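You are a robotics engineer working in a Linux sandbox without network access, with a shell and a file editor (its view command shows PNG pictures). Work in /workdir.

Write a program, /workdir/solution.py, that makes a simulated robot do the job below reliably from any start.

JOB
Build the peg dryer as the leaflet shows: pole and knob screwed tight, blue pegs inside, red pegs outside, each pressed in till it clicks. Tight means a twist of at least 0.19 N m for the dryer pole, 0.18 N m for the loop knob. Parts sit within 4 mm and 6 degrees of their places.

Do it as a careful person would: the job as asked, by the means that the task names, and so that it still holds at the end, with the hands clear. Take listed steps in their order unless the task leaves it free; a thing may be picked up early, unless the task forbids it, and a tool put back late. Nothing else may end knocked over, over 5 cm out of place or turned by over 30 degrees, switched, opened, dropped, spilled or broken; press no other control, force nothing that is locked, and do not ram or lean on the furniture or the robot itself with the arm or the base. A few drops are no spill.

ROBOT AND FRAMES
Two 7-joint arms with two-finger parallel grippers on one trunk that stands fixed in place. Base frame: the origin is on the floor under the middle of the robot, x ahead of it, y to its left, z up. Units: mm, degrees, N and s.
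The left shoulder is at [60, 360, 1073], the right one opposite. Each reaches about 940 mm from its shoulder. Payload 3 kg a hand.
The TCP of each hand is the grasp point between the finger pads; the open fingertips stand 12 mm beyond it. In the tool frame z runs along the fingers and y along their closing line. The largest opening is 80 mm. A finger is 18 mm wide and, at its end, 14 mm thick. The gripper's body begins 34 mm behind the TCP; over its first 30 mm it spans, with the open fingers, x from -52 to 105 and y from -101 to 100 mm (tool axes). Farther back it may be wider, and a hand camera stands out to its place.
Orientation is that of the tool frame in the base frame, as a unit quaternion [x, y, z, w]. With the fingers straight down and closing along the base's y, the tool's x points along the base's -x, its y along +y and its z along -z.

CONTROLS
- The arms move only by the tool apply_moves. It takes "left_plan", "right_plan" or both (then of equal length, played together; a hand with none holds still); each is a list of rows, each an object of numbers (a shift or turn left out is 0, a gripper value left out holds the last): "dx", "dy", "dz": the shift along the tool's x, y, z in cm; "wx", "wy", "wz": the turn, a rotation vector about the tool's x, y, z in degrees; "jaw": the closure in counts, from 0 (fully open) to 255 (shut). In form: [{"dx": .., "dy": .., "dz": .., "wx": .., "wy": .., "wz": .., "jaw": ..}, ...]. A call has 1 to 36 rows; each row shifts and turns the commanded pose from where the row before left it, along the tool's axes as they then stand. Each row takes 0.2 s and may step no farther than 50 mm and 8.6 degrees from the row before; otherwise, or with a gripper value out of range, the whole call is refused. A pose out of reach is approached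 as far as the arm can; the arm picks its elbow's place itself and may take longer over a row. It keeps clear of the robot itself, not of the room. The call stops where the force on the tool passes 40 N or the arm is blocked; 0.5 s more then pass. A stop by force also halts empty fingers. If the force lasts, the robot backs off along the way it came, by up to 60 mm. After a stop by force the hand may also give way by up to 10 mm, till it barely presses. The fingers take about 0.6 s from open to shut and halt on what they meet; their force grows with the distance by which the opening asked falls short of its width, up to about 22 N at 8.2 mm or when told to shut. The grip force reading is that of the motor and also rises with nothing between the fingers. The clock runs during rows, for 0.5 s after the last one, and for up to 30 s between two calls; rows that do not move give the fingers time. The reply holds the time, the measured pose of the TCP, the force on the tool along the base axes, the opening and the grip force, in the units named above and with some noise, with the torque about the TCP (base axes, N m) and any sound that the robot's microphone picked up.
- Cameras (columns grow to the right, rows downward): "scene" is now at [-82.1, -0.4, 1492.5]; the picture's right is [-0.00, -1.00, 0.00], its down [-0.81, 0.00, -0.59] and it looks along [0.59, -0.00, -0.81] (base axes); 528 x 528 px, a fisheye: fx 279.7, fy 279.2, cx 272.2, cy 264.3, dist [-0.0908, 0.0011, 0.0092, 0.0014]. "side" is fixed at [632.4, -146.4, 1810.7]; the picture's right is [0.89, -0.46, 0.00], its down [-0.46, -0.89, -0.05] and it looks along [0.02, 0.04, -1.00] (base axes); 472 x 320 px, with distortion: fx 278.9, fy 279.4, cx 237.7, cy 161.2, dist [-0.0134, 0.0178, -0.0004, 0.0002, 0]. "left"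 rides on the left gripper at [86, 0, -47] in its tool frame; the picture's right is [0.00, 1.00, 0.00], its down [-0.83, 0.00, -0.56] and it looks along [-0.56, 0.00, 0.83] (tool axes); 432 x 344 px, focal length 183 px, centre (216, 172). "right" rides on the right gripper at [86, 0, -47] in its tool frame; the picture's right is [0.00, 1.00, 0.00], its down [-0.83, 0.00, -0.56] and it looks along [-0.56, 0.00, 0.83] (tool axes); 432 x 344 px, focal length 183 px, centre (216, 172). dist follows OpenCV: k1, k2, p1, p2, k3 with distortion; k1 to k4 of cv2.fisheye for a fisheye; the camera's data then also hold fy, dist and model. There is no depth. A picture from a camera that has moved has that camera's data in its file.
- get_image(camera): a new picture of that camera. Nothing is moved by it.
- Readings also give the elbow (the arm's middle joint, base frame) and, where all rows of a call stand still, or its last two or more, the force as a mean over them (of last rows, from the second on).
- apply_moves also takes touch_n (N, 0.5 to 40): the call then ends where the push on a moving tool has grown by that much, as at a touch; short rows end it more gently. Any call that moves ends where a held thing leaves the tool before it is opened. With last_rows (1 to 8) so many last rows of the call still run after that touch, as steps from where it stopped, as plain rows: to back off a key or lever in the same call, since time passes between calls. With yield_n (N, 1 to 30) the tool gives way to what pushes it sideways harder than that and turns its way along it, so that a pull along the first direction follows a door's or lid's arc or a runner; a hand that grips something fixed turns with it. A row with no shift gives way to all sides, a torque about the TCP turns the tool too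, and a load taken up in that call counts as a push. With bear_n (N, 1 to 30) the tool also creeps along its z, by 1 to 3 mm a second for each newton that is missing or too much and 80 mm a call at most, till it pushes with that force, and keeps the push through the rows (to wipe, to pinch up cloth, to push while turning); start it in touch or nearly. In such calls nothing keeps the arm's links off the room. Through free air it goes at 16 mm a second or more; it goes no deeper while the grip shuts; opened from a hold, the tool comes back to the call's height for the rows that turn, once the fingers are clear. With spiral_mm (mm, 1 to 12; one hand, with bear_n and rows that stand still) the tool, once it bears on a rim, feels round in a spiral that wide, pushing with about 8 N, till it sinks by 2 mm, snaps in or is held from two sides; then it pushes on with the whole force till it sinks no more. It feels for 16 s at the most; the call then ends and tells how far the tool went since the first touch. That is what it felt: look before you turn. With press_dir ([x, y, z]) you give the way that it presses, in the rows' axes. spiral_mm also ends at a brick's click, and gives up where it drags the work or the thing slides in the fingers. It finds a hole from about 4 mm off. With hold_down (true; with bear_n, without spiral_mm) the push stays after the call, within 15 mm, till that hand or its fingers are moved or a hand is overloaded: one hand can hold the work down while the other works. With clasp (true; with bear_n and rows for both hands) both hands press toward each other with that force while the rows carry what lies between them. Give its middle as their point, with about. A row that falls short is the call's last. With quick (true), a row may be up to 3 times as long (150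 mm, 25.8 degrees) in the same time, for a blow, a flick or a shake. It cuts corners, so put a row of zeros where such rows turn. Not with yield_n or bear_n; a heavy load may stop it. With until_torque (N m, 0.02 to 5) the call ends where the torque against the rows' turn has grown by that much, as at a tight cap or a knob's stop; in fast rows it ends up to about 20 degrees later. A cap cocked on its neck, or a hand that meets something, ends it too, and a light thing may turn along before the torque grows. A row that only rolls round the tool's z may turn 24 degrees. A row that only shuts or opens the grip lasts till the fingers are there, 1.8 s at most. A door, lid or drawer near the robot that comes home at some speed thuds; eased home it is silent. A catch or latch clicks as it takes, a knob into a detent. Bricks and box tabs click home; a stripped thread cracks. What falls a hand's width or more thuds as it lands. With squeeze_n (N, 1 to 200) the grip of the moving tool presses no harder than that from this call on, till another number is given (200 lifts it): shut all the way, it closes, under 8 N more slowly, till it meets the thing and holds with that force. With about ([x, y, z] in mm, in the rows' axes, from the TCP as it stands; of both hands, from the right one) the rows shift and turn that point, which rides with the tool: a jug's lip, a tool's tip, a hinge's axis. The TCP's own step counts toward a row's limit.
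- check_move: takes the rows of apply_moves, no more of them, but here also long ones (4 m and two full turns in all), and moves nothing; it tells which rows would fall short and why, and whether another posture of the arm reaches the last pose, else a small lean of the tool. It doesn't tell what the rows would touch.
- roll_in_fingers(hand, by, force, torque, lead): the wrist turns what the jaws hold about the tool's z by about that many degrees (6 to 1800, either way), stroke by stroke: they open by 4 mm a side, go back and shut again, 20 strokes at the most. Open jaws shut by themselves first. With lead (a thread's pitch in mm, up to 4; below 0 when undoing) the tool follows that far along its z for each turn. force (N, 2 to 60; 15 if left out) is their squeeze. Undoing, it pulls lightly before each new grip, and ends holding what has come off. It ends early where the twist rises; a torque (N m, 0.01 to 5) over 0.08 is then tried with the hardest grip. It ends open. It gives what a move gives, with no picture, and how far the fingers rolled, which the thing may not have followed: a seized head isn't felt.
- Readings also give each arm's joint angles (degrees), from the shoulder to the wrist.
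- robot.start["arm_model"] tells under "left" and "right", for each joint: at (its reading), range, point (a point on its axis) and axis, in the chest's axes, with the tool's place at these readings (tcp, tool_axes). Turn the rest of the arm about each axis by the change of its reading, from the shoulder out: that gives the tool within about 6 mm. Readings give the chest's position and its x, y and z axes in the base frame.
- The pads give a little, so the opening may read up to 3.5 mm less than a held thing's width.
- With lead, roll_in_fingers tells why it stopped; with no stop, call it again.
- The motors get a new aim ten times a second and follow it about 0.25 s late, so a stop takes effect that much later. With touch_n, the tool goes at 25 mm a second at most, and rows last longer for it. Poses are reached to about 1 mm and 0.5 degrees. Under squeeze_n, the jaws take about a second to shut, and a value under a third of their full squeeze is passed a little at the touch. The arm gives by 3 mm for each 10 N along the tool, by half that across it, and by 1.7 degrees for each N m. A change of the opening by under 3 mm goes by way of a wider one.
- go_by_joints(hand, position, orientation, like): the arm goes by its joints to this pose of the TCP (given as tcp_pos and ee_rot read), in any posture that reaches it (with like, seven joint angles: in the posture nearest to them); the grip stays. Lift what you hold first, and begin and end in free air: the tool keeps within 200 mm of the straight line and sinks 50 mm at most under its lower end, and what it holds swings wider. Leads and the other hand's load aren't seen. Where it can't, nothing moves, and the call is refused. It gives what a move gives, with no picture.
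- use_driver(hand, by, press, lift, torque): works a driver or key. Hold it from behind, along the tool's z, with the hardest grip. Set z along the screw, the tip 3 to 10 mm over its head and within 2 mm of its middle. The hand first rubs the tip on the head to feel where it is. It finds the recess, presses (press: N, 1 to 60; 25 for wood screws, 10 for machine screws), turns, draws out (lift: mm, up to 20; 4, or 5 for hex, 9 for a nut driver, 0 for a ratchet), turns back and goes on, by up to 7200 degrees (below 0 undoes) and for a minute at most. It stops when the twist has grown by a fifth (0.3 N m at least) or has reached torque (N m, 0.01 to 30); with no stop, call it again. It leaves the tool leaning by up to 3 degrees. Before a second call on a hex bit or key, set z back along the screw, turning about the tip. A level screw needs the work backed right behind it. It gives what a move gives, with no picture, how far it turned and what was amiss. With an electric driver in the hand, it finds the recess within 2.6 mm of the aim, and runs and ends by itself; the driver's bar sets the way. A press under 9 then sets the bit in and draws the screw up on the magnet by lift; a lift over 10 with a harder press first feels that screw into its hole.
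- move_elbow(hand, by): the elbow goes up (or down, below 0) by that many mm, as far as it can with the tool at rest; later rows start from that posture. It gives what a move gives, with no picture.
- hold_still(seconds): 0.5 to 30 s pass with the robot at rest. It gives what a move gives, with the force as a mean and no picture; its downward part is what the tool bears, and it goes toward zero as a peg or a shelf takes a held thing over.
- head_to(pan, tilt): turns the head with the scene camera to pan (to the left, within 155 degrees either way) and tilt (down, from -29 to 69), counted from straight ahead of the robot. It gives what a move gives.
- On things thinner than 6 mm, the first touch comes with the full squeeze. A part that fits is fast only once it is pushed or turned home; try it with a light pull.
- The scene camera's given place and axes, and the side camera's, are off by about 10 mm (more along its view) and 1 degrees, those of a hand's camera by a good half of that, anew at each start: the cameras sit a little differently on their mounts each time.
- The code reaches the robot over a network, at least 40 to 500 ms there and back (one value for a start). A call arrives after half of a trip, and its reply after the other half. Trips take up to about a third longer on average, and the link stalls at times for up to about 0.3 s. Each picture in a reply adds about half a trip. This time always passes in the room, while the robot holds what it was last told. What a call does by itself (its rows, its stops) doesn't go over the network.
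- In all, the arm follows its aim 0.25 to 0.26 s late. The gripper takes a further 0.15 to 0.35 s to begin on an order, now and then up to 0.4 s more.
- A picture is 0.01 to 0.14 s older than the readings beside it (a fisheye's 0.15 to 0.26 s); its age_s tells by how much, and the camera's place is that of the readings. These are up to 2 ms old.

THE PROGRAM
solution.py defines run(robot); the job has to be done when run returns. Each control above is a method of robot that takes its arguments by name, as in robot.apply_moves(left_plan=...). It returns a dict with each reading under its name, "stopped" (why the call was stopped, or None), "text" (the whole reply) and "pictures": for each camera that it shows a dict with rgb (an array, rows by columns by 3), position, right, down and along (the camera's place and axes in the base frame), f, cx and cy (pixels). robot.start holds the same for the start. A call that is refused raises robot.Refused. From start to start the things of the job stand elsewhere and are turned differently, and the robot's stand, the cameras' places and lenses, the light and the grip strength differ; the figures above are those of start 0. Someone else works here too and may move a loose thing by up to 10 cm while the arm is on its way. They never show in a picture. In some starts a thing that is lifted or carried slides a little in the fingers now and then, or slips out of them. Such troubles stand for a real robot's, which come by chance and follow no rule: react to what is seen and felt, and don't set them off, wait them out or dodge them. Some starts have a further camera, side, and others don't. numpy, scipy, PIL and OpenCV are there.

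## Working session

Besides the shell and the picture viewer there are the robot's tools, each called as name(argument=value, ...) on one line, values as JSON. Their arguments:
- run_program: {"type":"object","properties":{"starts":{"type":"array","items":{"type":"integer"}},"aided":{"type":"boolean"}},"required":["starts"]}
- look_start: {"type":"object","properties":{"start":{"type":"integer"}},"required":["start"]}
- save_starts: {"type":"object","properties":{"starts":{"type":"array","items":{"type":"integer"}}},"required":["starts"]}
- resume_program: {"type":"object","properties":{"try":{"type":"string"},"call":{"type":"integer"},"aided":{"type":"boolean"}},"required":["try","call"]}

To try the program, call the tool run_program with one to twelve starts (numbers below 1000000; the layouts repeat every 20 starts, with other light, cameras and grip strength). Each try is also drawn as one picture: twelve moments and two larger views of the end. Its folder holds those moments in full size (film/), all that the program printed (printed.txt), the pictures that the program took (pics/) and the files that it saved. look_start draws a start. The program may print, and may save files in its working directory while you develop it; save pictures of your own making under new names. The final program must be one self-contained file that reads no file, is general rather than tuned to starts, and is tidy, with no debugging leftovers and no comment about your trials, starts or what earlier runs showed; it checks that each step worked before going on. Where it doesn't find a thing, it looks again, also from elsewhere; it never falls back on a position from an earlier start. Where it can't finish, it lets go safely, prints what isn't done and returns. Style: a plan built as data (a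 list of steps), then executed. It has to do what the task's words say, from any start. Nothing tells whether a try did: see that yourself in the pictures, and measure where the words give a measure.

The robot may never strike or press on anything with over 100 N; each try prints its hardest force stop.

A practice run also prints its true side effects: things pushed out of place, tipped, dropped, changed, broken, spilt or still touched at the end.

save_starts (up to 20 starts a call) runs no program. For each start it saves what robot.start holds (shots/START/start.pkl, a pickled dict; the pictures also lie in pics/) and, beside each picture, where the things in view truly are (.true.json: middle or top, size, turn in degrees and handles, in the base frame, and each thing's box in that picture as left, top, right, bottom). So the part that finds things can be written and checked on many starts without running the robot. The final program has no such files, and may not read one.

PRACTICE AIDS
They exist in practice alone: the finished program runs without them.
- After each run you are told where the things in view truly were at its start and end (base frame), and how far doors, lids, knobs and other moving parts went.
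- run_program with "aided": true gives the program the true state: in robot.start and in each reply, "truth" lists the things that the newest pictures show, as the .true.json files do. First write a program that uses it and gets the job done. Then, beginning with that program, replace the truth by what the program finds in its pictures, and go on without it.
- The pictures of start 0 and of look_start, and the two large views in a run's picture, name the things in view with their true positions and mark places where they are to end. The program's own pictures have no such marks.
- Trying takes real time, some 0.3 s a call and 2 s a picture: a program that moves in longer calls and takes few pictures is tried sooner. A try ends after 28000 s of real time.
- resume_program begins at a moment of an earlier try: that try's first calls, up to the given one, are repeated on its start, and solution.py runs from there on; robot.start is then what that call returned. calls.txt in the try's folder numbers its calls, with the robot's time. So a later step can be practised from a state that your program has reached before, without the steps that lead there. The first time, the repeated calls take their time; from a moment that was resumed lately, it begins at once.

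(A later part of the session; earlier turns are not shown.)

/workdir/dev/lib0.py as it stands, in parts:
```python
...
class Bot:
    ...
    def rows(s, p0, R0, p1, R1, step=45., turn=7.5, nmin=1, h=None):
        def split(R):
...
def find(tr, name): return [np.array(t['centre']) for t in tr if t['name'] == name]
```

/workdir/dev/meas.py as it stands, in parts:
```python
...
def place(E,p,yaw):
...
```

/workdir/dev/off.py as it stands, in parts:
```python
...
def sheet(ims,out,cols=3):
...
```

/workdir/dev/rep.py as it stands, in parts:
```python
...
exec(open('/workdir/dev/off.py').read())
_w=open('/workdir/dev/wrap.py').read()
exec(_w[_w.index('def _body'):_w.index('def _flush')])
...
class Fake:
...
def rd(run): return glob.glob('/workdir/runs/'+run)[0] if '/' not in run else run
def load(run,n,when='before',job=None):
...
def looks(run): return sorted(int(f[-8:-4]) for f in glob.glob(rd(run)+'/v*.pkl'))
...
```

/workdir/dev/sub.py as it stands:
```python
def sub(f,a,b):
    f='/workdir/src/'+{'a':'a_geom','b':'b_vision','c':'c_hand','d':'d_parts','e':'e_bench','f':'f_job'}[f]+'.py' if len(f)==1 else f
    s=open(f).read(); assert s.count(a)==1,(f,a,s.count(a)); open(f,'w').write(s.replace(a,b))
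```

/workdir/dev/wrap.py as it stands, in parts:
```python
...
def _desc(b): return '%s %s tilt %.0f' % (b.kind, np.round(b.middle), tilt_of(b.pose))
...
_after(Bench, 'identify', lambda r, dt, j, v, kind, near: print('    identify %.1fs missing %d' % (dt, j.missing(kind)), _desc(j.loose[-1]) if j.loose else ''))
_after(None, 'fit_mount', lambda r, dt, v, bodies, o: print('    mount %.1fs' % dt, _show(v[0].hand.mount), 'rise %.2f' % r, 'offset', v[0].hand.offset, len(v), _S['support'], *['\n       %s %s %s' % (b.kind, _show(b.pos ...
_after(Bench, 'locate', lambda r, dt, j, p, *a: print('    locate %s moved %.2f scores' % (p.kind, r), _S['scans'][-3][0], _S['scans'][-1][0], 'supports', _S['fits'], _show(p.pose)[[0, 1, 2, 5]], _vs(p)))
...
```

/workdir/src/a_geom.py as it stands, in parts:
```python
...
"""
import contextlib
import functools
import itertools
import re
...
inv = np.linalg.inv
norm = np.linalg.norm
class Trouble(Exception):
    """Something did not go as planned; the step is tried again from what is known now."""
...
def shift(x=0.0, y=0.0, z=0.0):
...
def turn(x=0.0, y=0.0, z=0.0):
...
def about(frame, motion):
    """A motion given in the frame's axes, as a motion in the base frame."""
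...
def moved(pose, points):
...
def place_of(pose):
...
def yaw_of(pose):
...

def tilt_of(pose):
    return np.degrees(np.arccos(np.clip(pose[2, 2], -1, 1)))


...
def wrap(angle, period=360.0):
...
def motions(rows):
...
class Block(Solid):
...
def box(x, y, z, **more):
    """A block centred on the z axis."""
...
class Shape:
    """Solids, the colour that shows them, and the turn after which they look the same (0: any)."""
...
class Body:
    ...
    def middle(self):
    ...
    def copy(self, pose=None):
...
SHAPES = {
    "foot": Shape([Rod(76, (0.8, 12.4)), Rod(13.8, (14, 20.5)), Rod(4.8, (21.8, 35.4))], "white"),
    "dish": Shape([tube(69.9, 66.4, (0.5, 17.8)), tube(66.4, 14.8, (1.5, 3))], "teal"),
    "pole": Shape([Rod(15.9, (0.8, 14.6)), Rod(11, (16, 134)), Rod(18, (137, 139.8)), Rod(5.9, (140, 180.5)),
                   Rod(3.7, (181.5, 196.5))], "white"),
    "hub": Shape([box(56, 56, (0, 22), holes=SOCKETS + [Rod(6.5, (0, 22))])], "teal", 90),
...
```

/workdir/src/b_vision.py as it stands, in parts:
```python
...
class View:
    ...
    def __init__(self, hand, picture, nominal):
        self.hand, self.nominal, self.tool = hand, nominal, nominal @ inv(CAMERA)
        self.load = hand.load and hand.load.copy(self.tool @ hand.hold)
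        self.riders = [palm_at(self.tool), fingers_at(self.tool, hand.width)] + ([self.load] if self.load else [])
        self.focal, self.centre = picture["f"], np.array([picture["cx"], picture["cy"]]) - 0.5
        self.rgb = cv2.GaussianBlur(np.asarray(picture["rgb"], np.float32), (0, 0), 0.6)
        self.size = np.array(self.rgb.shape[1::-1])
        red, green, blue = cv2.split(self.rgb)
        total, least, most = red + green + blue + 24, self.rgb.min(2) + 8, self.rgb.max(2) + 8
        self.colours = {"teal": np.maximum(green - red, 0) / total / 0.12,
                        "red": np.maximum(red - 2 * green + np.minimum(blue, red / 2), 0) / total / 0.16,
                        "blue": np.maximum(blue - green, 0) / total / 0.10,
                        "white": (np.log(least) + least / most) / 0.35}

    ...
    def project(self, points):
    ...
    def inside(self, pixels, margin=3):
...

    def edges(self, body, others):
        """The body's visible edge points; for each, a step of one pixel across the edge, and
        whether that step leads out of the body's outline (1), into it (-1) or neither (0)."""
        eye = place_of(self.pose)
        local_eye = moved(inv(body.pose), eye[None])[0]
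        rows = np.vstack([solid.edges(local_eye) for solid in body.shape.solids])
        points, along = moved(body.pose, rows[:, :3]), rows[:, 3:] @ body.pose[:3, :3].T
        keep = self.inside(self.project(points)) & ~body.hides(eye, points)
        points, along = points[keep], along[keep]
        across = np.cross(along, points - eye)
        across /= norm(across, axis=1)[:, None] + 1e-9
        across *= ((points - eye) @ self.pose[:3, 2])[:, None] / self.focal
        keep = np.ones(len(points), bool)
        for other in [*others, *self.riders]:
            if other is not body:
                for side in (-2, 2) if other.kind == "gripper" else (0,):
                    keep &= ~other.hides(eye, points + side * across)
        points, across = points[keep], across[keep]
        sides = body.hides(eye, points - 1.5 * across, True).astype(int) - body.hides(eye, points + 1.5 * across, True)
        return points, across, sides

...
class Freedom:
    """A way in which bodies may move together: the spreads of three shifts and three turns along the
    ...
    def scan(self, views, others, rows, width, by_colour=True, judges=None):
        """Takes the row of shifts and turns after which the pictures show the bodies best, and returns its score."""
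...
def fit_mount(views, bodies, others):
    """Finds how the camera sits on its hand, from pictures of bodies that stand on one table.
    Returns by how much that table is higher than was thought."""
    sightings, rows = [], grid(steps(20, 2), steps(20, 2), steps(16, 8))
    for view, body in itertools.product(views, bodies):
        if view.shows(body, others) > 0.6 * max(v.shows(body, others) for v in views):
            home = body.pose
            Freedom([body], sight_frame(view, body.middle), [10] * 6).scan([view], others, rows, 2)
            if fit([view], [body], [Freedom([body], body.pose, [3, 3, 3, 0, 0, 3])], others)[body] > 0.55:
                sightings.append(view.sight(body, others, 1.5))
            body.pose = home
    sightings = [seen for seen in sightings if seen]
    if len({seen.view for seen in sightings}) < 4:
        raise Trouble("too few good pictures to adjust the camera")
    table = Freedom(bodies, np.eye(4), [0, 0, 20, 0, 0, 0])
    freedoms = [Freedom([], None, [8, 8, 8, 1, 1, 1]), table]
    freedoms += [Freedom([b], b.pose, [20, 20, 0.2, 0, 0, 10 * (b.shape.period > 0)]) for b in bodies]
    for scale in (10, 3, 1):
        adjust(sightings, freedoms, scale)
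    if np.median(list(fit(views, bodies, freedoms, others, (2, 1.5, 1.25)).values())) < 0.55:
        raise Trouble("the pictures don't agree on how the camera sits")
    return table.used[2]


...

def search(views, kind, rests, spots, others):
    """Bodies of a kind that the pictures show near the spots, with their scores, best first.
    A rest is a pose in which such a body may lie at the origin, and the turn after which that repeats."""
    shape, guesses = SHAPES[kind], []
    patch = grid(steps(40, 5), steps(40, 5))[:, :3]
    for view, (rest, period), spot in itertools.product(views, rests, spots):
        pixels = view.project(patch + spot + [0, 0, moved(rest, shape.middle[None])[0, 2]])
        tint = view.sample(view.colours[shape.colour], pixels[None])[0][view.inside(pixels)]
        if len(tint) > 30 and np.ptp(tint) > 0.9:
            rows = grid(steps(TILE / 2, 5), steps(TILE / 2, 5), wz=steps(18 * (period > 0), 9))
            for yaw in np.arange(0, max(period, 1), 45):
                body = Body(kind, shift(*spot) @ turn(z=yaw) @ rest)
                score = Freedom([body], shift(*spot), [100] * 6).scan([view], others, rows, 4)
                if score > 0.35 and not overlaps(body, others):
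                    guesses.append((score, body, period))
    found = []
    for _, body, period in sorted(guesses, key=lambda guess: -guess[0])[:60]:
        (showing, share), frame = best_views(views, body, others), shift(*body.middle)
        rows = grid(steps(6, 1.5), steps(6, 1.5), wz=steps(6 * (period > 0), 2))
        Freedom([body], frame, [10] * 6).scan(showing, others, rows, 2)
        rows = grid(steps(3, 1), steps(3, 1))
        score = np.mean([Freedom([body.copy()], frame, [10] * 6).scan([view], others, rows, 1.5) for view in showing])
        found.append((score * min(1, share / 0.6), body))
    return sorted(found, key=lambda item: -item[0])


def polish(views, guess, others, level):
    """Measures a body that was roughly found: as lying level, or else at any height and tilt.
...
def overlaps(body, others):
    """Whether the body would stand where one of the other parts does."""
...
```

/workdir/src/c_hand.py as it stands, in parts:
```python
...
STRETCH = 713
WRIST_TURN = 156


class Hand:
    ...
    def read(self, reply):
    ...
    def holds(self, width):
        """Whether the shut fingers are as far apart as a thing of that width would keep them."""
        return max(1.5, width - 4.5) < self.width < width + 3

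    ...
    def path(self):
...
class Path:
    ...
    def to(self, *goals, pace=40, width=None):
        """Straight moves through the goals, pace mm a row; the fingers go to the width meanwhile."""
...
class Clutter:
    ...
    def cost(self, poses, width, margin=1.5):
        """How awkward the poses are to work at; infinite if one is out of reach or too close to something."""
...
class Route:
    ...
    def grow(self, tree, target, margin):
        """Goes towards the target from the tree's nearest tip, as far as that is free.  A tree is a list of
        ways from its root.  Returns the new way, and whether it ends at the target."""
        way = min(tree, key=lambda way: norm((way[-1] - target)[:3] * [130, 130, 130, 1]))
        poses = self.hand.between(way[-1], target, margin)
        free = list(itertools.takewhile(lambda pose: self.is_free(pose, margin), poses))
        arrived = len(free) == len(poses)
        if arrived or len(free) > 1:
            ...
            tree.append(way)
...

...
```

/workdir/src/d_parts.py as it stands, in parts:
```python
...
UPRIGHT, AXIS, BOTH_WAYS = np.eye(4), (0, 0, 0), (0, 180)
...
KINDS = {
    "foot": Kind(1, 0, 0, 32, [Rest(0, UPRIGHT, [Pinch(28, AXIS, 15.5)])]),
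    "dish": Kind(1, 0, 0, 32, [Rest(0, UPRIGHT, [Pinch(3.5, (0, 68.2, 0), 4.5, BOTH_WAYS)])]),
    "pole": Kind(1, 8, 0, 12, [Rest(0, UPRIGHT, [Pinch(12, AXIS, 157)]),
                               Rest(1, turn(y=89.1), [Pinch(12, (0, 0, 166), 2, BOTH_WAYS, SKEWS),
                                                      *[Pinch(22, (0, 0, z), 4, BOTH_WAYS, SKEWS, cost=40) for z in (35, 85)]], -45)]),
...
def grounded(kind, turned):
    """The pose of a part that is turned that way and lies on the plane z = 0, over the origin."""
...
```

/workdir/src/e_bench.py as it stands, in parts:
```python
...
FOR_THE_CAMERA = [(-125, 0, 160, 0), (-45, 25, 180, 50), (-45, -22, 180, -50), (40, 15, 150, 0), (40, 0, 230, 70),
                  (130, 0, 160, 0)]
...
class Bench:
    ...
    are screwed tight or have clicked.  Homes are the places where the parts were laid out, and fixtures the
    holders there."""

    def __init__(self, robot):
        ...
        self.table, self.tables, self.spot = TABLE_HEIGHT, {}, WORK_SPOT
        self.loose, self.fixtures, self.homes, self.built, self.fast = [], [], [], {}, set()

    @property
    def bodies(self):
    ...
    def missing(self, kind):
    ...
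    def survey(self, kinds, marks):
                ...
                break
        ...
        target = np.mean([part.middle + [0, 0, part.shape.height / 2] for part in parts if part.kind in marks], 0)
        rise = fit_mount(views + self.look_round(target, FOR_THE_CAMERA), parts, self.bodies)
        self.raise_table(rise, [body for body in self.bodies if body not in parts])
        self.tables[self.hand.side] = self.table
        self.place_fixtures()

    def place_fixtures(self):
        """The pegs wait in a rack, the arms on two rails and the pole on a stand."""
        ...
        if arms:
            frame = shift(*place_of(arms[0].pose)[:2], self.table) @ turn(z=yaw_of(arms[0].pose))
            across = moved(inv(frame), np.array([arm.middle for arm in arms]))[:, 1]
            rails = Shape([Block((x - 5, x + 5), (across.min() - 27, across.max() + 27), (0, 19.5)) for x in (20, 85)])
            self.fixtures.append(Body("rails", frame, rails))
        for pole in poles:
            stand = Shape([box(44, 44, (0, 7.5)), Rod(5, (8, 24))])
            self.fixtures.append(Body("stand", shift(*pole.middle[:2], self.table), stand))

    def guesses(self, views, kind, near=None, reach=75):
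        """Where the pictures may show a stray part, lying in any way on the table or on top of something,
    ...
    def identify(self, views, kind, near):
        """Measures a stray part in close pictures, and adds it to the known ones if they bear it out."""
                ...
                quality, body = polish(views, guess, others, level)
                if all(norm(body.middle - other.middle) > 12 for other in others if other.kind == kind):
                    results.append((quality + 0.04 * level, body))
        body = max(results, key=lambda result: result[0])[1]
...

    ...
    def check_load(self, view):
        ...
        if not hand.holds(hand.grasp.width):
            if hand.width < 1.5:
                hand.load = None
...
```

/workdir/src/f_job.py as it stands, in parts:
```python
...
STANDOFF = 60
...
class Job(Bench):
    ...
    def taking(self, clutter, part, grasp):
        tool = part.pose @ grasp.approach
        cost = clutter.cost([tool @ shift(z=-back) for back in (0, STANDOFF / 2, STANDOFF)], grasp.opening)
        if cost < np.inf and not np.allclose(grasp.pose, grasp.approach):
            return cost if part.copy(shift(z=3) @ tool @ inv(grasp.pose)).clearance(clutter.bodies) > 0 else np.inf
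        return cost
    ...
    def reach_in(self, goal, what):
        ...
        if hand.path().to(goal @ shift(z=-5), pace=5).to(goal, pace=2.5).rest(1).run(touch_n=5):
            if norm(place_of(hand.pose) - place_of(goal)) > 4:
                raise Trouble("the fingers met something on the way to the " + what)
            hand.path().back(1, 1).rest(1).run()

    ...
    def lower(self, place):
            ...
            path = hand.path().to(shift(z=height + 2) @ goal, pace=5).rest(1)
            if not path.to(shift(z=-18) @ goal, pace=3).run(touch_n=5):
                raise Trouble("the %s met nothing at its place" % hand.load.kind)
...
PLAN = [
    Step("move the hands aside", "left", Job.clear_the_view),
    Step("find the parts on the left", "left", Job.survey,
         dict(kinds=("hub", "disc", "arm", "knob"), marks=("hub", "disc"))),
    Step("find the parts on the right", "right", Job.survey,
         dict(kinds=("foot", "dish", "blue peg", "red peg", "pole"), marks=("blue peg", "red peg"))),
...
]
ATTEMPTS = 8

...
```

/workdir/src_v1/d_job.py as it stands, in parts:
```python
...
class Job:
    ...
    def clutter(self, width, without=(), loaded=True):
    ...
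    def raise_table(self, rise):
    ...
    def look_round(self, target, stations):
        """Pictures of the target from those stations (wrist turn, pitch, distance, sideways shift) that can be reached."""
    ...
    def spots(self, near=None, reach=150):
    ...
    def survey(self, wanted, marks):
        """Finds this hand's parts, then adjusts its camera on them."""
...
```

View /tmp/o.png

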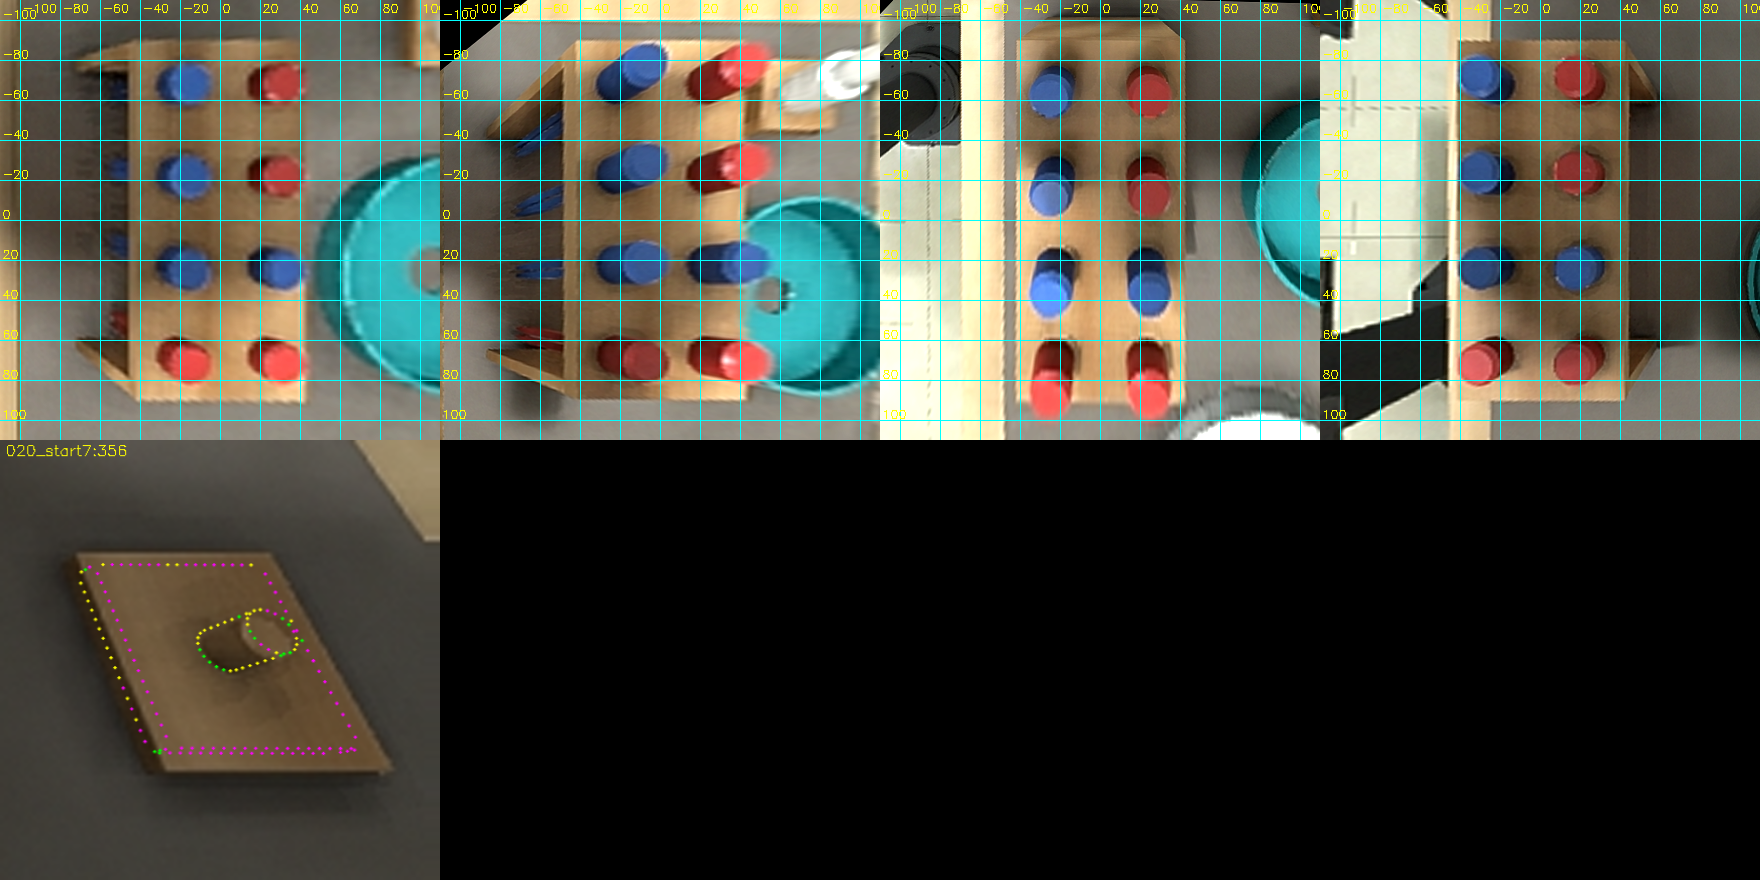

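```bash
cd /workdir; cp -r src src_v3; grep -h -A1 'locate dish' runs/0{18,19,20,21}_*/printed.txt | grep -E ' R[3-9] ' | grep -oE ' w [0-9.]+' | sort | uniq -c | head -20; echo; grep -hoE ' w 0\.[0-9]+ ' runs/0{1,2}*/printed.txt | sort | uniq -c
cat > /tmp/p.py <<'EOF'
exec(open('/workdir/dev/sub.py').read())
sub('a',"import contextlib\n","import contextlib\nimport copy\n")
sub('b','''    def edges(self, body, others):
        """The body's visible edge points;''','''    def without(self, bodies):
        """The view with the bodies painted over in the colour round them, so that they are not found again."""
        view = copy.copy(self)
        view.colours = {name: image.copy() for name, image in self.colours.items()}
        for body in bodies:
            mask = np.zeros(self.rgb.shape[:2], np.uint8)
            for solid in body.shape.solids:
                pixels = self.project(moved(body.pose, solid.edges(np.full(3, 1e3))[:, :3]))
                if self.inside(pixels, -40).any():
                    cv2.fillConvexPoly(mask, cv2.convexHull(np.int32(pixels[self.inside(pixels, -40)])), 1)
            inner, outer = (cv2.dilate(mask, np.ones((size, size))) > 0 for size in (5, 11))
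            if (outer & ~inner).any():
                image = view.colours[body.shape.colour]
                image[inner] = np.median(image[outer & ~inner])
        return view

    def edges(self, body, others):
        """The body's visible edge points;''')
sub('b','''    if np.median(list(fit(views, bodies, freedoms, others, (2, 1.5, 1.25)).values())) < 0.55:
        raise Trouble("the pictures don't agree on how the camera sits")
    return table.used[2]
''','''    support = fit(views, bodies, freedoms, others, (2, 1.5, 1.25))
    if np.median(list(support.values())) < 0.55:
        raise Trouble("the pictures don't agree on how the camera sits")
    return table.used[2], [body for body in bodies if support[body] < 0.45]
''')
sub('b','''    Returns by how much that table is higher than was thought."""''','''    Returns by how much that table is higher than was thought, and the bodies that the pictures don't bear out."""''')
sub('b','''def search(views, kind, rests, spots, others):''','''def best_distinct(guesses, count):
    """The best of the guesses, each a score and a body, leaving out those that repeat a better one."""
    kept = []
    for guess in sorted(guesses, key=lambda guess: -guess[0]):
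        points = guess[1].points[::10]
        if len(kept) < count and all(np.abs(points - other[1].points[::10]).max() > 6 for other in kept):
            kept.append(guess)
    return kept


def search(views, kind, rests, spots, others):''')
sub('b','''    shape, guesses = SHAPES[kind], []
''','''    shape, guesses = SHAPES[kind], []
    views = [view.without([other for other in others if other.kind == kind]) for view in views]
''')
sub('b','''in sorted(guesses, key=lambda guess: -guess[0])[:60]:''','''in best_distinct(guesses, 60):''')
sub('b','''    return sorted(found, key=lambda item: -item[0])


def polish''','''    return best_distinct(found, 60)


def polish''')
sub('c','''        return max(1.5, width - 4.5) < self.width < width + 3''','''        return max(SHUT, width - 4.5) < self.width < width + 3''')
sub('c','''WRIST_TURN = 156
''','''WRIST_TURN = 156
SHUT = 0.5
''')
sub('e','''            if hand.width < 1.5:''','''            if hand.width <= SHUT:''')
sub('e','''        rise = fit_mount(views + self.look_round(target, FOR_THE_CAMERA), parts, self.bodies)
        self.raise_table(rise, [body for body in self.bodies if body not in parts])
        self.tables[self.hand.side] = self.table
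        self.place_fixtures()
''','''        views += self.look_round(target, FOR_THE_CAMERA)
        rise, doubtful = fit_mount(views, parts, self.bodies)
        self.raise_table(rise, [body for body in self.bodies if body not in parts])
        self.tables[self.hand.side] = self.table
        self.loose = [part for part in self.loose if part not in doubtful]
        self.place_fixtures()
        for kind in filter(self.missing, kinds):
            self.find(views, kind)
        self.place_fixtures()
''')
sub('e','''            frame = shift(*place_of(arms[0].pose)[:2], self.table) @ turn(z=yaw_of(arms[0].pose))
            across = moved(inv(frame), np.array([arm.middle for arm in arms]))[:, 1]
            rails = Shape([Block((x - 5, x + 5), (across.min() - 27, across.max() + 27), (0, 19.5)) for x in (20, 85)])
            self.fixtures.append(Body("rails", frame, rails))
''','''            rows = [(arm, moved(inv(arm.pose), np.array([place_of(other.pose) for other in arms]))) for arm in arms]
            first, across = max(((arm, row[np.abs(row[:, 0]) < 8, 1]) for arm, row in rows), key=lambda row: len(row[1]))
            rails = [Block((x - 4, x + 4), (across.min() - 18, across.max() + 18), (0, 19.5)) for x in (15, 105)]
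            rails.append(Block((19, 101), (across.mean() - 7, across.mean() + 7), (0, 4)))
            frame = shift(*place_of(first.pose)[:2], self.table) @ turn(z=yaw_of(first.pose))
            self.fixtures.append(Body("rails", frame, Shape(rails)))
''')
sub('e','box(44, 44, (0, 7.5))','box(52, 52, (0, 7.5))')
sub('e','''                if all(norm(body.middle - other.middle) > 12 for other in others if other.kind == kind):
''','''                if not overlaps(body, [other for other in others if other.kind == kind]):
''')
sub('e','''        self.loose, self.fixtures, self.homes, self.built, self.fast = [], [], [], {}, set()
''','''        self.loose, self.fixtures, self.homes, self.built, self.fast = [], [], [], {}, set()
        self.snags = []
''')
sub('e','''    holders there."""''','''    holders there.  Snags are the tool poses on the way to which the fingers met something unknown."""''')
sub('f','''            if norm(place_of(hand.pose) - place_of(goal)) > 4:
''','''            if norm(place_of(hand.pose) - place_of(goal)) > 4:
                self.snags.append(goal)
''')
sub('f','''        cost = clutter.cost([tool @ shift(z=-back) for back in (0, STANDOFF / 2, STANDOFF)], grasp.opening)
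''','''        cost = clutter.cost([tool @ shift(z=-back) for back in (0, STANDOFF / 2, STANDOFF)], grasp.opening)
        cost += sum(100 for snag in self.snags if separation(tool, snag) < 50)
''')
sub('a','''def tilt_of(pose):''','''def separation(a, b):
    """How far apart two poses are, in mm, with a degree counting for about three."""
    return norm((a - b)[:3] * [130, 130, 130, 1])


def tilt_of(pose):''')
sub('c','''key=lambda way: norm((way[-1] - target)[:3] * [130, 130, 130, 1]))''','''key=lambda way: separation(way[-1], target))''')
sub('f','''            if not path.to(shift(z=-18) @ goal, pace=3).run(touch_n=5):''','''            if not path.to(shift(z=-place.play - 10) @ goal, pace=3).run(touch_n=5):''')
sub('f','ATTEMPTS = 8','ATTEMPTS = 10')
sub('/workdir/dev/wrap.py',"'rise %.2f' % r,","'rise %.2f' % r[0], 'doubtful', [_desc(b) for b in r[1]],")
EOF
python3 /tmp/p.py
cat > dev/resurvey.py <<'EOF'
"""replays the surveys of recorded runs"""
exec(open('/workdir/dev/rep.py').read().split("if __name__")[0])
_fit=fit
def fit(*a,**k):
    global SUP; SUP=_fit(*a,**k); return SUP
_search=search
def search(v,kind,*a):
    r=_search(v,kind,*a); n=KINDS[kind].count; d=[]
    for s,b in r:
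        if not overlaps(b,[x for _,x in d]): d.append((s,b))
    print('   ',kind,['%.2f'%s for s,b in d[:n]],'next',['%.2f@%d,%d'%(s,*b.middle[:2]) for s,b in d[n:n+1]]); return r
for run in sys.argv[1:]:
    L=looks(run); r=Fake(); j=Job(r); print(run)
    for i in (1,2):
        a=pickle.load(open('%s/s%02d.pkl'%(rd(run),i),'rb'))['n']
        try: b=pickle.load(open('%s/s%02d.pkl'%(rd(run),i+1),'rb'))['n']
        except FileNotFoundError: break
        ns=[n for n in L if a<n<=b]; h=j.hand=j.hands[PLAN[i].hand]; vs=[]
        for n in ns:
            v=load(run,n)[1]; v.hand=h; vs.append(v)
        j.outlooks=lambda: iter([vs[:2]]); j.look_round=lambda *a: vs[-6:]; t=time.time()
        try: j.survey(**PLAN[i].details)
        except Trouble as e: print('TROUBLE',e)
        print('  ',h.side,len(ns),'%.0fs'%(time.time()-t),'missing',{k:j.missing(k) for k in PLAN[i].details['kinds'] if j.missing(k)},' '.join('%s %.2f'%(b.kind[:4],s) for b,s in SUP.items()))
    print('  ',[(b.kind,np.round(b.middle).tolist()) for b in j.fixtures])
EOF
ls runs | tail -14; python3 dev/resurvey.py 021_start8 021_start9 020_start7 020_start3 019_start2
```

```text
      1  w 1.4
      1  w 1.6
      1  w 1.8
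      1  w 2.0

      4  w 0.0 
      1  w 0.1 
      7  w 0.2 
015_start4
015_start6
016_start6
017_start1
017_start6
018_start2
018_start3
018_start4
018_start5
019_start2
020_start3
020_start7
021_start8
021_start9
021_start8
    hub ['1.00'] next ['0.33@598,240']
    disc ['1.00'] next []
    arm ['0.94', '0.94', '0.89', '0.72'] next ['0.60@558,151']
    knob ['0.98'] next ['0.64@716,-221']
    arm ['0.71', '0.35', '0.31', '0.27'] next ['0.24@526,185']
   left 8 22s missing {} hub 0.94 disc 0.88 arm 0.99 arm 0.96 arm 0.92 arm 0.23 knob 0.90
    foot ['0.93'] next ['0.31@925,-138']
    dish ['0.99'] next []
    blue peg ['0.92', '0.89', '0.85', '0.84'] next []
    red peg ['1.00', '1.00', '1.00', '1.00'] next ['0.16@585,-211']
    pole ['0.81'] next ['0.45@924,-400']
   right 8 7s missing {} foot 0.91 dish 0.81 blue 0.92 blue 0.88 blue 0.87 blue 0.89 red  0.90 red  0.84 red  0.87 red  0.91 pole 0.81
   [('rack', [641.0, -284.0, 780.0]), ('rails', [778.0, 259.0, 758.0]), ('stand', [829.0, -390.0, 761.0])]
021_start9
    hub ['1.00'] next ['0.33@609,235']
    disc ['1.00'] next []
    arm ['0.95', '0.95', '0.88', '0.88'] next ['0.60@565,154']
    knob ['0.98'] next ['0.76@860,221']
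   left 8 11s missing {} hub 0.93 disc 0.87 arm 0.97 arm 0.97 arm 0.95 arm 0.91 knob 0.84
    foot ['0.97'] next ['0.29@915,-358']
    dish ['1.00'] next ['0.90@816,-239']
    blue peg ['1.00', '0.98', '0.97', '0.93'] next []
    red peg ['1.00', '1.00', '1.00', '1.00'] next []
    pole ['0.81'] next ['0.50@925,-400']
   right 8 6s missing {} foot 0.90 dish 0.79 blue 0.85 blue 0.91 blue 0.81 blue 0.87 red  0.87 red  0.84 red  0.91 red  0.86 pole 0.79
   [('rack', [651.0, -285.0, 780.0]), ('rails', [787.0, 258.0, 758.0]), ('stand', [839.0, -390.0, 761.0])]
020_start7
    hub ['0.99'] next ['0.35@620,224']
    disc ['1.00'] next []
    arm ['0.94', '0.93', '0.89', '0.87'] next ['0.66@720,-265']
    knob ['0.93'] next ['0.65@707,-243']
   left 8 10s missing {} hub 0.91 disc 0.83 arm 0.93 arm 0.93 arm 0.92 arm 0.90 knob 0.83
    foot ['0.96'] next ['0.30@931,-354']
    dish ['1.00'] next ['0.78@815,-264']
    blue peg ['0.94', '0.90', '0.77', '0.76'] next []
    red peg ['1.00', '1.00', '0.98', '0.98'] next []
    pole ['0.79'] next ['0.47@920,-418']
   right 8 7s missing {} foot 0.90 dish 0.80 blue 0.90 blue 0.86 blue 0.88 blue 0.87 red  0.89 red  0.89 red  0.87 red  0.89 pole 0.81
   [('rack', [644.0, -293.0, 779.0]), ('rails', [790.0, 247.0, 758.0]), ('stand', [830.0, -403.0, 760.0])]
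020_start3
    hub ['0.97'] next ['0.40@745,-260']
    disc ['1.00'] next ['0.47@748,-243']
    arm ['0.95', '0.92', '0.88', '0.84'] next ['0.69@688,-228']
    knob ['0.99'] next ['0.62@700,-243']
   left 8 10s missing {} hub 0.90 disc 0.88 arm 0.98 arm 0.96 arm 0.95 arm 0.91 knob 0.88
   [('rails', [793.0, 234.0, 759.0])]
019_start2Traceback (most recent call last):
  File "/workdir/dev/resurvey.py", line 15, in <module>
    a=pickle.load(open('%s/s%02d.pkl'%(rd(run),i),'rb'))['n']
                  ~~~~^^^^^^^^^^^^^^^^^^^^^^^^^^^^^^^^^
FileNotFoundError: [Errno 2] No such file or directory: '/workdir/runs/019_start2/s01.pkl'
```

```bash
cd /workdir; cat > /tmp/t.py <<'EOF'
exec(open('/workdir/dev/rep.py').read().split("if __name__")[0])
run='021_start8'; L=looks(run)[:8]; r=Fake(); j=Job(r); h=j.hand=j.hands['left']; vs=[]
for n in L:
    v=load(run,n)[1]; v.hand=h; vs.append(v)
for k in('hub','disc'): j.find(vs[:2],k)
rests=[(grounded('arm', UPRIGHT), 180)]
_bd=best_distinct
def best_distinct(g,c):
    r=_bd(g,c); print(len(g),len(r),['%.2f@%d,%d/%d'%(x[0],*x[1].middle[:2],yaw_of(x[1].pose)) for x in r[:30]]); return r
search(vs[:2],'arm',rests,j.spots(753),j.bodies)
sheet([v.raw[::-1,::-1] for v in vs[:2]]+[np.dstack([np.clip((v.colours['white']-12)*40,0,255).astype(np.uint8)]*3)[::-1,::-1] for v in vs[:2]],'/tmp/o.png',2)
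EOF
python3 /tmp/t.py
```

```text
166 60 ['0.99@700,265/90', '0.97@750,270/90', '0.90@855,270/90', '0.88@750,270/99', '0.87@855,270/99', '0.83@625,-260/9', '0.73@805,320/0', '0.66@600,-235/81', '0.66@750,320/0', '0.66@560,175/90', '0.64@560,185/90', '0.63@560,130/90', '0.61@710,-214/108', '0.57@719,-235/126', '0.57@560,145/90', '0.55@925,85/99', '0.55@560,210/90', '0.52@705,-210/117', '0.50@870,249/117', '0.50@700,-190/108', '0.49@865,265/117', '0.49@870,275/90', '0.48@745,-225/54', '0.48@690,-35/-18', '0.48@710,205/108', '0.48@685,-29/108', '0.47@850,254/63', '0.47@870,210/117', '0.47@555,330/90', '0.46@690,-239/72']
60 57 ['0.94@698,268/92', '0.94@751,270/92', '0.89@856,274/93', '0.72@531,-15/90', '0.72@864,272/96', '0.69@864,272/104', '0.63@531,-35/92', '0.62@864,265/104', '0.62@800,320/-2', '0.60@558,151/90', '0.60@558,173/90', '0.60@558,136/90', '0.60@558,180/90', '0.56@863,271/111', '0.56@705,-210/117', '0.55@557,204/92', '0.54@747,320/0', '0.52@720,-235/122', '0.50@710,-213/108', '0.49@910,39/102', '0.49@703,-191/108', '0.46@771,280/132', '0.45@858,336/74', '0.45@869,207/111', '0.45@850,208/83', '0.45@828,281/129', '0.45@870,252/115', '0.44@755,206/96', '0.44@739,-228/49', '0.44@702,202/95']
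```

View /tmp/o.png

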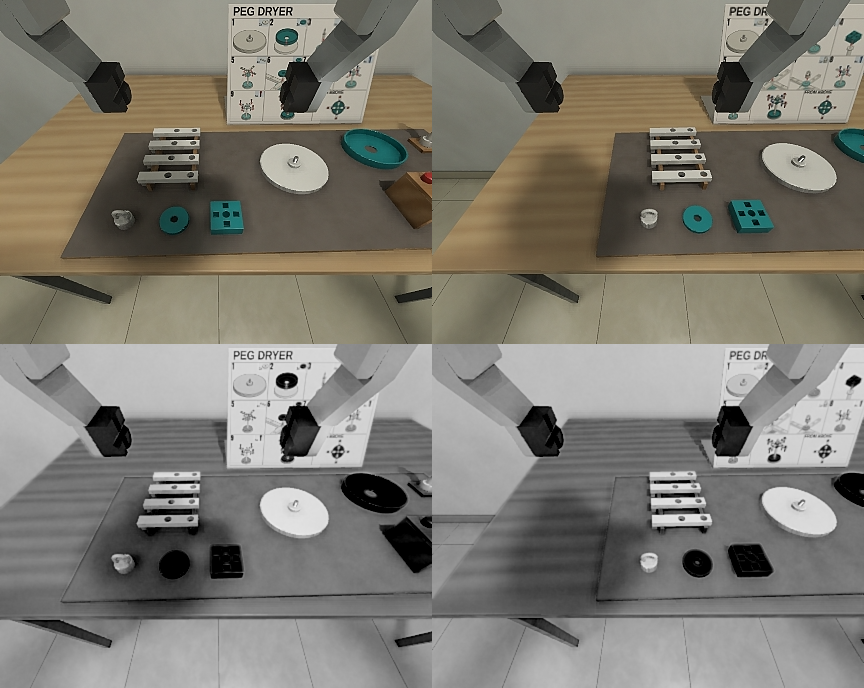

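```bash
cd /workdir; cat > /tmp/p.py <<'EOF'
exec(open('/workdir/dev/sub.py').read())
sub('b','''def best_distinct(guesses, count):
    """The best of the guesses, each a score and a body, leaving out those that repeat a better one."""
    kept = []
    for guess in sorted(guesses, key=lambda guess: -guess[0]):
        points = guess[1].points[::10]
        if len(kept) < count and all(np.abs(points - other[1].points[::10]).max() > 6 for other in kept):
            kept.append(guess)
    return kept
''','''def best_distinct(guesses, others):
    """The best of the guesses, each a score and a body, without those that repeat a better one or
    stand where another part does."""
    kept, outlines = [], []
    for guess in sorted(guesses, key=lambda guess: -guess[0]):
        outline = guess[1].points[::10]
        if all(np.abs(outline - other).max() > 6 for other in outlines) and not overlaps(guess[1], others):
            kept.append(guess)
            outlines.append(outline)
        if len(kept) == 80:
            break
    return kept
''')
sub('b','''            for yaw in np.arange(0, max(period, 1), 45):
                body = Body(kind, shift(*spot) @ turn(z=yaw) @ rest)
                score = Freedom([body], shift(*spot), [100] * 6).scan([view], others, rows, 4)
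                if score > 0.35 and not overlaps(body, others):
                    guesses.append((score, body, period))
''','''            moves, quarters = about(shift(*spot), motions(rows)), (rows[:, :2] > 0) @ [1, 2]
            for yaw in np.arange(0, max(period, 1), 45):
                body = Body(kind, shift(*spot) @ turn(z=yaw) @ rest)
                scores = view.scores(body, others, moves, 4)
                for best in (np.argmax(scores - 2 * (quarters != quarter)) for quarter in range(4)):
                    if scores[best] > 0.35:
                        guesses.append((scores[best], body.copy(moves[best] @ body.pose), period))
''')
sub('b','best_distinct(guesses, 60):','best_distinct(guesses, others):')
sub('b','best_distinct(found, 60)','best_distinct(found, others)')
sub('e','''        self.place_fixtures()
        for kind in filter(self.missing, kinds):
            self.find(views, kind)
        self.place_fixtures()
''','''        self.place_fixtures()
''')
sub('e','''        views += self.look_round(target, FOR_THE_CAMERA)
        rise, doubtful = fit_mount(views, parts, self.bodies)
''','''        rise, doubtful = fit_mount(views + self.look_round(target, FOR_THE_CAMERA), parts, self.bodies)
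''')
EOF
python3 /tmp/p.py; python3 dev/resurvey.py 021_start8 021_start9 020_start7 020_start3 018_start2 018_start3 018_start4 018_start5 2>&1 | cut -c1-200
```

```text
021_start8
    hub ['1.00'] next ['0.34@597,243']
    disc ['1.00'] next []
    arm ['0.94', '0.94', '0.89', '0.89'] next ['0.63@531,-35']
    knob ['0.99'] next ['0.74@853,223']
   left 8 11s missing {} hub 0.94 disc 0.88 arm 0.99 arm 0.96 arm 0.94 arm 0.96 knob 0.90
    foot ['0.93'] next ['0.31@925,-138']
    dish ['0.99'] next []
    blue peg ['0.94', '0.92', '0.85', '0.83'] next []
    red peg ['1.00', '1.00', '1.00', '1.00'] next ['0.16@585,-211']
    pole ['0.81'] next ['0.50@864,-393']
   right 8 6s missing {} foot 0.91 dish 0.81 blue 0.88 blue 0.91 blue 0.88 blue 0.90 red  0.86 red  0.90 red  0.91 red  0.85 pole 0.81
   [('rack', [641.0, -284.0, 780.0]), ('rails', [778.0, 259.0, 758.0]), ('stand', [829.0, -390.0, 761.0])]
021_start9
    hub ['1.00'] next ['0.36@604,248']
    disc ['1.00'] next []
    arm ['0.95', '0.95', '0.90', '0.88'] next ['0.61@565,176']
    knob ['0.98'] next ['0.74@808,220']
   left 8 11s missing {} hub 0.93 disc 0.86 arm 0.97 arm 0.97 arm 0.95 arm 0.91 knob 0.83
    foot ['0.97'] next ['0.29@915,-358']
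    dish ['1.00'] next ['0.90@816,-239']
    blue peg ['1.00', '0.98', '0.97', '0.93'] next []
    red peg ['1.00', '1.00', '1.00', '1.00'] next ['0.16@588,-237']
    pole ['0.81'] next ['0.50@925,-400']
   right 8 7s missing {} foot 0.90 dish 0.79 blue 0.85 blue 0.90 blue 0.81 blue 0.88 red  0.87 red  0.85 red  0.90 red  0.85 pole 0.78
   [('rack', [651.0, -285.0, 780.0]), ('rails', [787.0, 258.0, 758.0]), ('stand', [839.0, -390.0, 761.0])]
020_start7
    hub ['0.99'] next ['0.35@620,224']
    disc ['1.00'] next []
    arm ['0.94', '0.93', '0.89', '0.87'] next ['0.66@720,-265']
    knob ['0.93'] next ['0.65@707,-243']
   left 8 13s missing {} hub 0.91 disc 0.83 arm 0.93 arm 0.93 arm 0.92 arm 0.90 knob 0.83
    foot ['0.96'] next ['0.30@931,-354']
    dish ['1.00'] next ['0.78@815,-264']
    blue peg ['0.94', '0.90', '0.77', '0.76'] next ['0.28@583,-322']
    red peg ['1.00', '1.00', '1.00', '0.98'] next []
    pole ['0.79'] next ['0.47@916,-418']
   right 8 8s missing {} foot 0.90 dish 0.79 blue 0.89 blue 0.86 blue 0.89 blue 0.87 red  0.90 red  0.89 red  0.87 red  0.88 pole 0.82
   [('rack', [644.0, -293.0, 779.0]), ('rails', [790.0, 247.0, 758.0]), ('stand', [830.0, -403.0, 760.0])]
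020_start3
    hub ['0.97'] next ['0.40@745,-260']
    disc ['1.00'] next ['0.47@748,-243']
    arm ['0.95', '0.92', '0.88', '0.84'] next ['0.77@701,-257']
    knob ['0.99'] next ['0.62@700,-243']
   left 8 12s missing {} hub 0.89 disc 0.87 arm 0.98 arm 0.96 arm 0.94 arm 0.92 knob 0.87
   [('rails', [793.0, 234.0, 759.0])]
018_start2
    hub ['1.00'] next ['0.32@754,-223']
    disc ['0.83'] next ['0.45@746,-266']
    arm ['0.96', '0.87', '0.84', '0.81'] next ['0.60@555,122']
    knob ['0.59'] next ['0.59@873,233']
   left 10 9s missing {'knob': 1} hub 0.94 disc 0.96 arm 0.82 arm 0.83 arm 0.89 arm 0.87
    foot ['0.56'] next ['0.43@749,-18']
    dish [] next []
    blue peg [] next []
    red peg ['0.64', '0.41'] next []
    pole ['0.32'] next ['0.31@808,-10']
TROUBLE too few of the parts are to be seen
   right 5 1s missing {'foot': 1, 'dish': 1, 'blue peg': 4, 'red peg': 3, 'pole': 1} hub 0.94 disc 0.96 arm 0.82 arm 0.83 arm 0.89 arm 0.87
   [('rails', [780.0, 263.0, 761.0])]
018_start3
    hub ['0.99'] next ['0.56@615,213']
    disc ['1.00'] next []
    arm ['0.97', '0.89', '0.87', '0.86'] next ['0.68@541,-16']
    knob ['0.57'] next ['0.56@843,204']
   left 8 9s missing {'knob': 1} hub 0.90 disc 0.97 arm 0.91 arm 0.83 arm 0.93 arm 0.92
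    foot ['0.66'] next ['0.43@742,-37']
    dish [] next []
    blue peg ['0.75'] next []
    red peg ['0.53'] next []
    pole ['0.28'] next ['0.25@802,-17']
TROUBLE too few of the parts are to be seen
   right 5 1s missing {'dish': 1, 'blue peg': 3, 'red peg': 4, 'pole': 1} hub 0.90 disc 0.97 arm 0.91 arm 0.83 arm 0.93 arm 0.92
   [('rails', [792.0, 234.0, 758.0])]
018_start4
    hub ['0.98'] next ['0.37@624,242']
    disc ['1.00'] next []
    arm ['0.95', '0.93', '0.90', '0.89'] next ['0.60@573,118']
    knob ['0.59'] next ['0.56@709,-248']
   left 8 9s missing {'knob': 1} hub 0.96 disc 0.98 arm 0.77 arm 0.54 arm 0.71 arm 0.78
    foot ['0.50'] next ['0.37@562,85']
    dish [] next []
    blue peg [] next []
    red peg ['0.25'] next []
    pole ['0.28'] next ['0.25@818,-38']
TROUBLE too few of the parts are to be seen
   right 5 1s missing {'foot': 1, 'dish': 1, 'blue peg': 4, 'red peg': 4, 'pole': 1} hub 0.96 disc 0.98 arm 0.77 arm 0.54 arm 0.71 arm 0.78
   [('rails', [834.0, 274.0, 776.0])]
018_start5
    hub ['1.00'] next ['0.57@624,225']
    disc ['1.00'] next []
    arm ['0.95', '0.94', '0.93', '0.88'] next ['0.70@583,126']
    knob ['0.56'] next ['0.45@516,118']
   left 8 9s missing {'knob': 1} hub 0.88 disc 0.97 arm 0.87 arm 0.90 arm 0.93 arm 0.92
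    foot ['0.97'] next ['0.56@503,-123']
    dish [] next []
    blue peg [] next []
    red peg [] next []
    pole ['0.28'] next ['0.12@744,-89']
TROUBLE too few of the parts are to be seen
   right 5 1s missing {'dish': 1, 'blue peg': 4, 'red peg': 4, 'pole': 1} hub 0.88 disc 0.97 arm 0.87 arm 0.90 arm 0.93 arm 0.92
   [('rails', [793.0, 244.0, 760.0])]
```

```bash
cd /workdir; cat > /tmp/p.py <<'EOF'
exec(open('/workdir/dev/sub.py').read())
sub('b','''        self.colours = {"teal"''','''        white = (np.log(least) + least / most) / 0.35
        self.colours = {"teal"''')
sub('b','''"white": (np.log(least) + least / most) / 0.35}''','''"white": np.maximum(white, np.float32(np.percentile(white, 15)))}''')
EOF
python3 /tmp/p.py; python3 dev/resurvey.py 021_start8 021_start9 020_start7 020_start3 2>&1 | cut -c1-200 | grep -E 'start|arm|knob|pole|foot'
```

```text
021_start8
    arm ['0.94', '0.90', '0.89', '0.88'] next ['0.49@910,40']
    knob ['0.84'] next ['0.51@824,223']
   left 8 13s missing {} hub 0.94 disc 0.87 arm 0.98 arm 0.96 arm 0.96 arm 0.94 knob 0.91
    foot ['0.90'] next []
    pole ['0.76'] next ['0.50@864,-393']
   right 8 7s missing {} foot 0.91 dish 0.81 blue 0.88 blue 0.91 blue 0.89 blue 0.90 red  0.87 red  0.90 red  0.92 red  0.85 pole 0.82
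021_start9
    arm ['0.91', '0.90', '0.88', '0.85'] next ['0.49@530,120']
    knob ['0.87'] next ['0.52@776,221']
   left 8 13s missing {} hub 0.93 disc 0.87 arm 0.97 arm 0.97 arm 0.95 arm 0.91 knob 0.89
    foot ['0.99'] next []
    pole ['0.81'] next ['0.50@925,-400']
   right 8 8s missing {} foot 0.90 dish 0.79 blue 0.84 blue 0.90 blue 0.82 blue 0.88 red  0.87 red  0.86 red  0.91 red  0.87 pole 0.79
020_start7
    arm ['0.92', '0.92', '0.88', '0.87'] next ['0.48@896,66']
    knob ['0.88'] next ['0.59@833,201']
   left 8 12s missing {} hub 0.90 disc 0.82 arm 0.94 arm 0.92 arm 0.92 arm 0.90 knob 0.84
    foot ['0.94'] next []
    pole ['0.76'] next ['0.47@922,-418']
   right 8 8s missing {} foot 0.90 dish 0.79 blue 0.88 blue 0.86 blue 0.88 blue 0.87 red  0.89 red  0.87 red  0.87 red  0.89 pole 0.81
020_start3
    arm ['0.92', '0.90', '0.88', '0.84'] next ['0.47@905,96']
    knob ['0.82'] next ['0.59@881,204']
   left 8 12s missing {} hub 0.90 disc 0.88 arm 0.98 arm 0.96 arm 0.95 arm 0.91 knob 0.88
```

```bash
cd /workdir; sed -i 's/np.percentile(white, 15)/np.percentile(white, 8)/' src/b_vision.py; python3 dev/resurvey.py 021_start8 021_start9 020_start7 020_start3 2>&1 | cut -c1-200 | grep -E 'start|arm \[|knob \[|pole \[|foot \['
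cat > dev/restock.py <<'EOF'
"""restock.py run kind view... : guesses (and with near=x,y,z identify) on recorded views"""
exec(open('/workdir/dev/rep.py').read().split("if __name__")[0])
run,kind=sys.argv[1:3]; ns=[int(a) for a in sys.argv[3:] if '=' not in a]; o={k:eval(v) for k,v in (a.split('=') for a in sys.argv[3:] if '=' in a)}
j,_=load(run,ns[-1]); vs=[load(run,n,job=j)[1] for n in ns]; t=time.time()
def d(b): return '%s t%.0f'%(np.round(b.middle).astype(int),tilt_of(b.pose))
if 'near' in o:
    _p=polish
    def polish(*a):
        r=_p(*a); print('  %.2f'%r[0],d(r[1]),'overlap' if overlaps(r[1],j.bodies) else '',end=';'); return r
    n=len(j.loose); j.identify(vs,kind,np.array(o['near'])); print('\n',d(j.loose[-1]) if len(j.loose)>n else None)
else: print(['%.2f %s'%(s,d(b)) for s,b in j.guesses(vs,kind)[:8]])
print('%.0fs'%(time.time()-t))
EOF
(python3 dev/restock.py 021_start8 arm 183 185 > /tmp/a1 2>&1 &  python3 dev/restock.py 021_start8 arm 187 189 191 193 near=843,267,789 > /tmp/a2 2>&1;  python3 dev/restock.py 021_start9 arm 312 314 316 318 near=700,465,810 >> /tmp/a2; python3 dev/restock.py 021_start8 arm 251 253 255 258 near=707,431,759 >> /tmp/a2; wait); cat /tmp/a1 /tmp/a2
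```

```text
021_start8
    arm ['0.95', '0.91', '0.89', '0.85'] next ['0.72@531,-15']
    knob ['0.97'] next ['0.56@718,-224']
    foot ['0.93'] next ['0.26@926,-138']
    pole ['0.81'] next ['0.50@864,-393']
021_start9
    arm ['0.94', '0.94', '0.88', '0.86'] next ['0.57@567,131']
    knob ['0.93'] next ['0.74@808,220']
    foot ['0.97'] next ['0.28@918,-366']
    pole ['0.81'] next ['0.50@925,-400']
020_start7
    arm ['0.94', '0.92', '0.88', '0.87'] next ['0.49@900,64']
    knob ['0.93'] next ['0.63@830,298']
    foot ['0.96'] next []
    pole ['0.80'] next ['0.47@916,-418']
020_start3
    arm ['0.95', '0.91', '0.87', '0.84'] next ['0.65@531,30']
    knob ['0.97'] next ['0.60@775,186']
['0.98 [710 168 763] t180', '0.89 [708 168 763] t180', '0.86 [698 174 763] t0', '0.83 [709 168 756] t9', '0.83 [714 167 756] t9', '0.82 [696 173 756] t9', '0.79 [694 175 763] t180', '0.78 [697 175 763] t0']
89s
  0.23 [883 294 755] t9 ;  0.42 [879 298 728] t17 ;  0.37 [881 327 763] t180 ;  0.21 [877 329 733] t169 ;  0.33 [897 267 759] t90 ;  0.68 [894 264 747] t82 ;  0.41 [882 294 763] t180 ;  0.51 [878 283 734] t170 ;  0.39 [898 237 760] t90 ;  0.28 [894 244 727] t100 ;  0.22 [775 251 760] t90 ;  0.44 [768 233 727] t101 ;  0.27 [776 246 760] t90 ;  0.40 [795 265 772] t98 overlap;  0.20 [794 245 760] t90 ;  0.39 [786 252 741] t74 ;
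 [894 264 747] t82
35s
  0.34 [685 451 810] t90 ;  0.35 [685 449 808] t89 ;  0.58 [692 450 810] t90 ;  0.62 [692 450 805] t90 ;  0.45 [698 465 810] t90 ;  0.73 [700 465 801] t90 ;  0.32 [700 461 810] t89 ;  0.47 [701 462 804] t91 ;  0.35 [697 454 809] t90 ;  0.38 [696 453 808] t90 ;  0.39 [690 466 809] t90 ;  0.39 [691 466 812] t90 ;  0.57 [700 465 810] t90 ;  0.60 [700 465 810] t90 ;  0.39 [700 452 809] t90 ;  0.39 [700 452 808] t91 ;
 [700 465 801] t90
14s
  0.67 [698 429 754] t8 ;  0.94 [699 428 751] t4 ;  0.65 [700 428 765] t180 ;  0.85 [699 427 768] t176 ;  0.57 [700 429 764] t180 ;  0.84 [699 427 768] t176 ;  0.51 [694 449 754] t8 ;  0.64 [694 448 752] t4 ;  0.44 [696 450 764] t179 ;  0.60 [695 448 769] t176 ;  0.48 [703 417 764] t180 ;  0.85 [699 427 768] t176 ;  0.47 [698 426 755] t8 ;  0.91 [699 428 751] t4 ;  0.45 [707 396 764] t179 ;  0.59 [700 415 767] t170 ;
 [699 428 751] t4
17s
```

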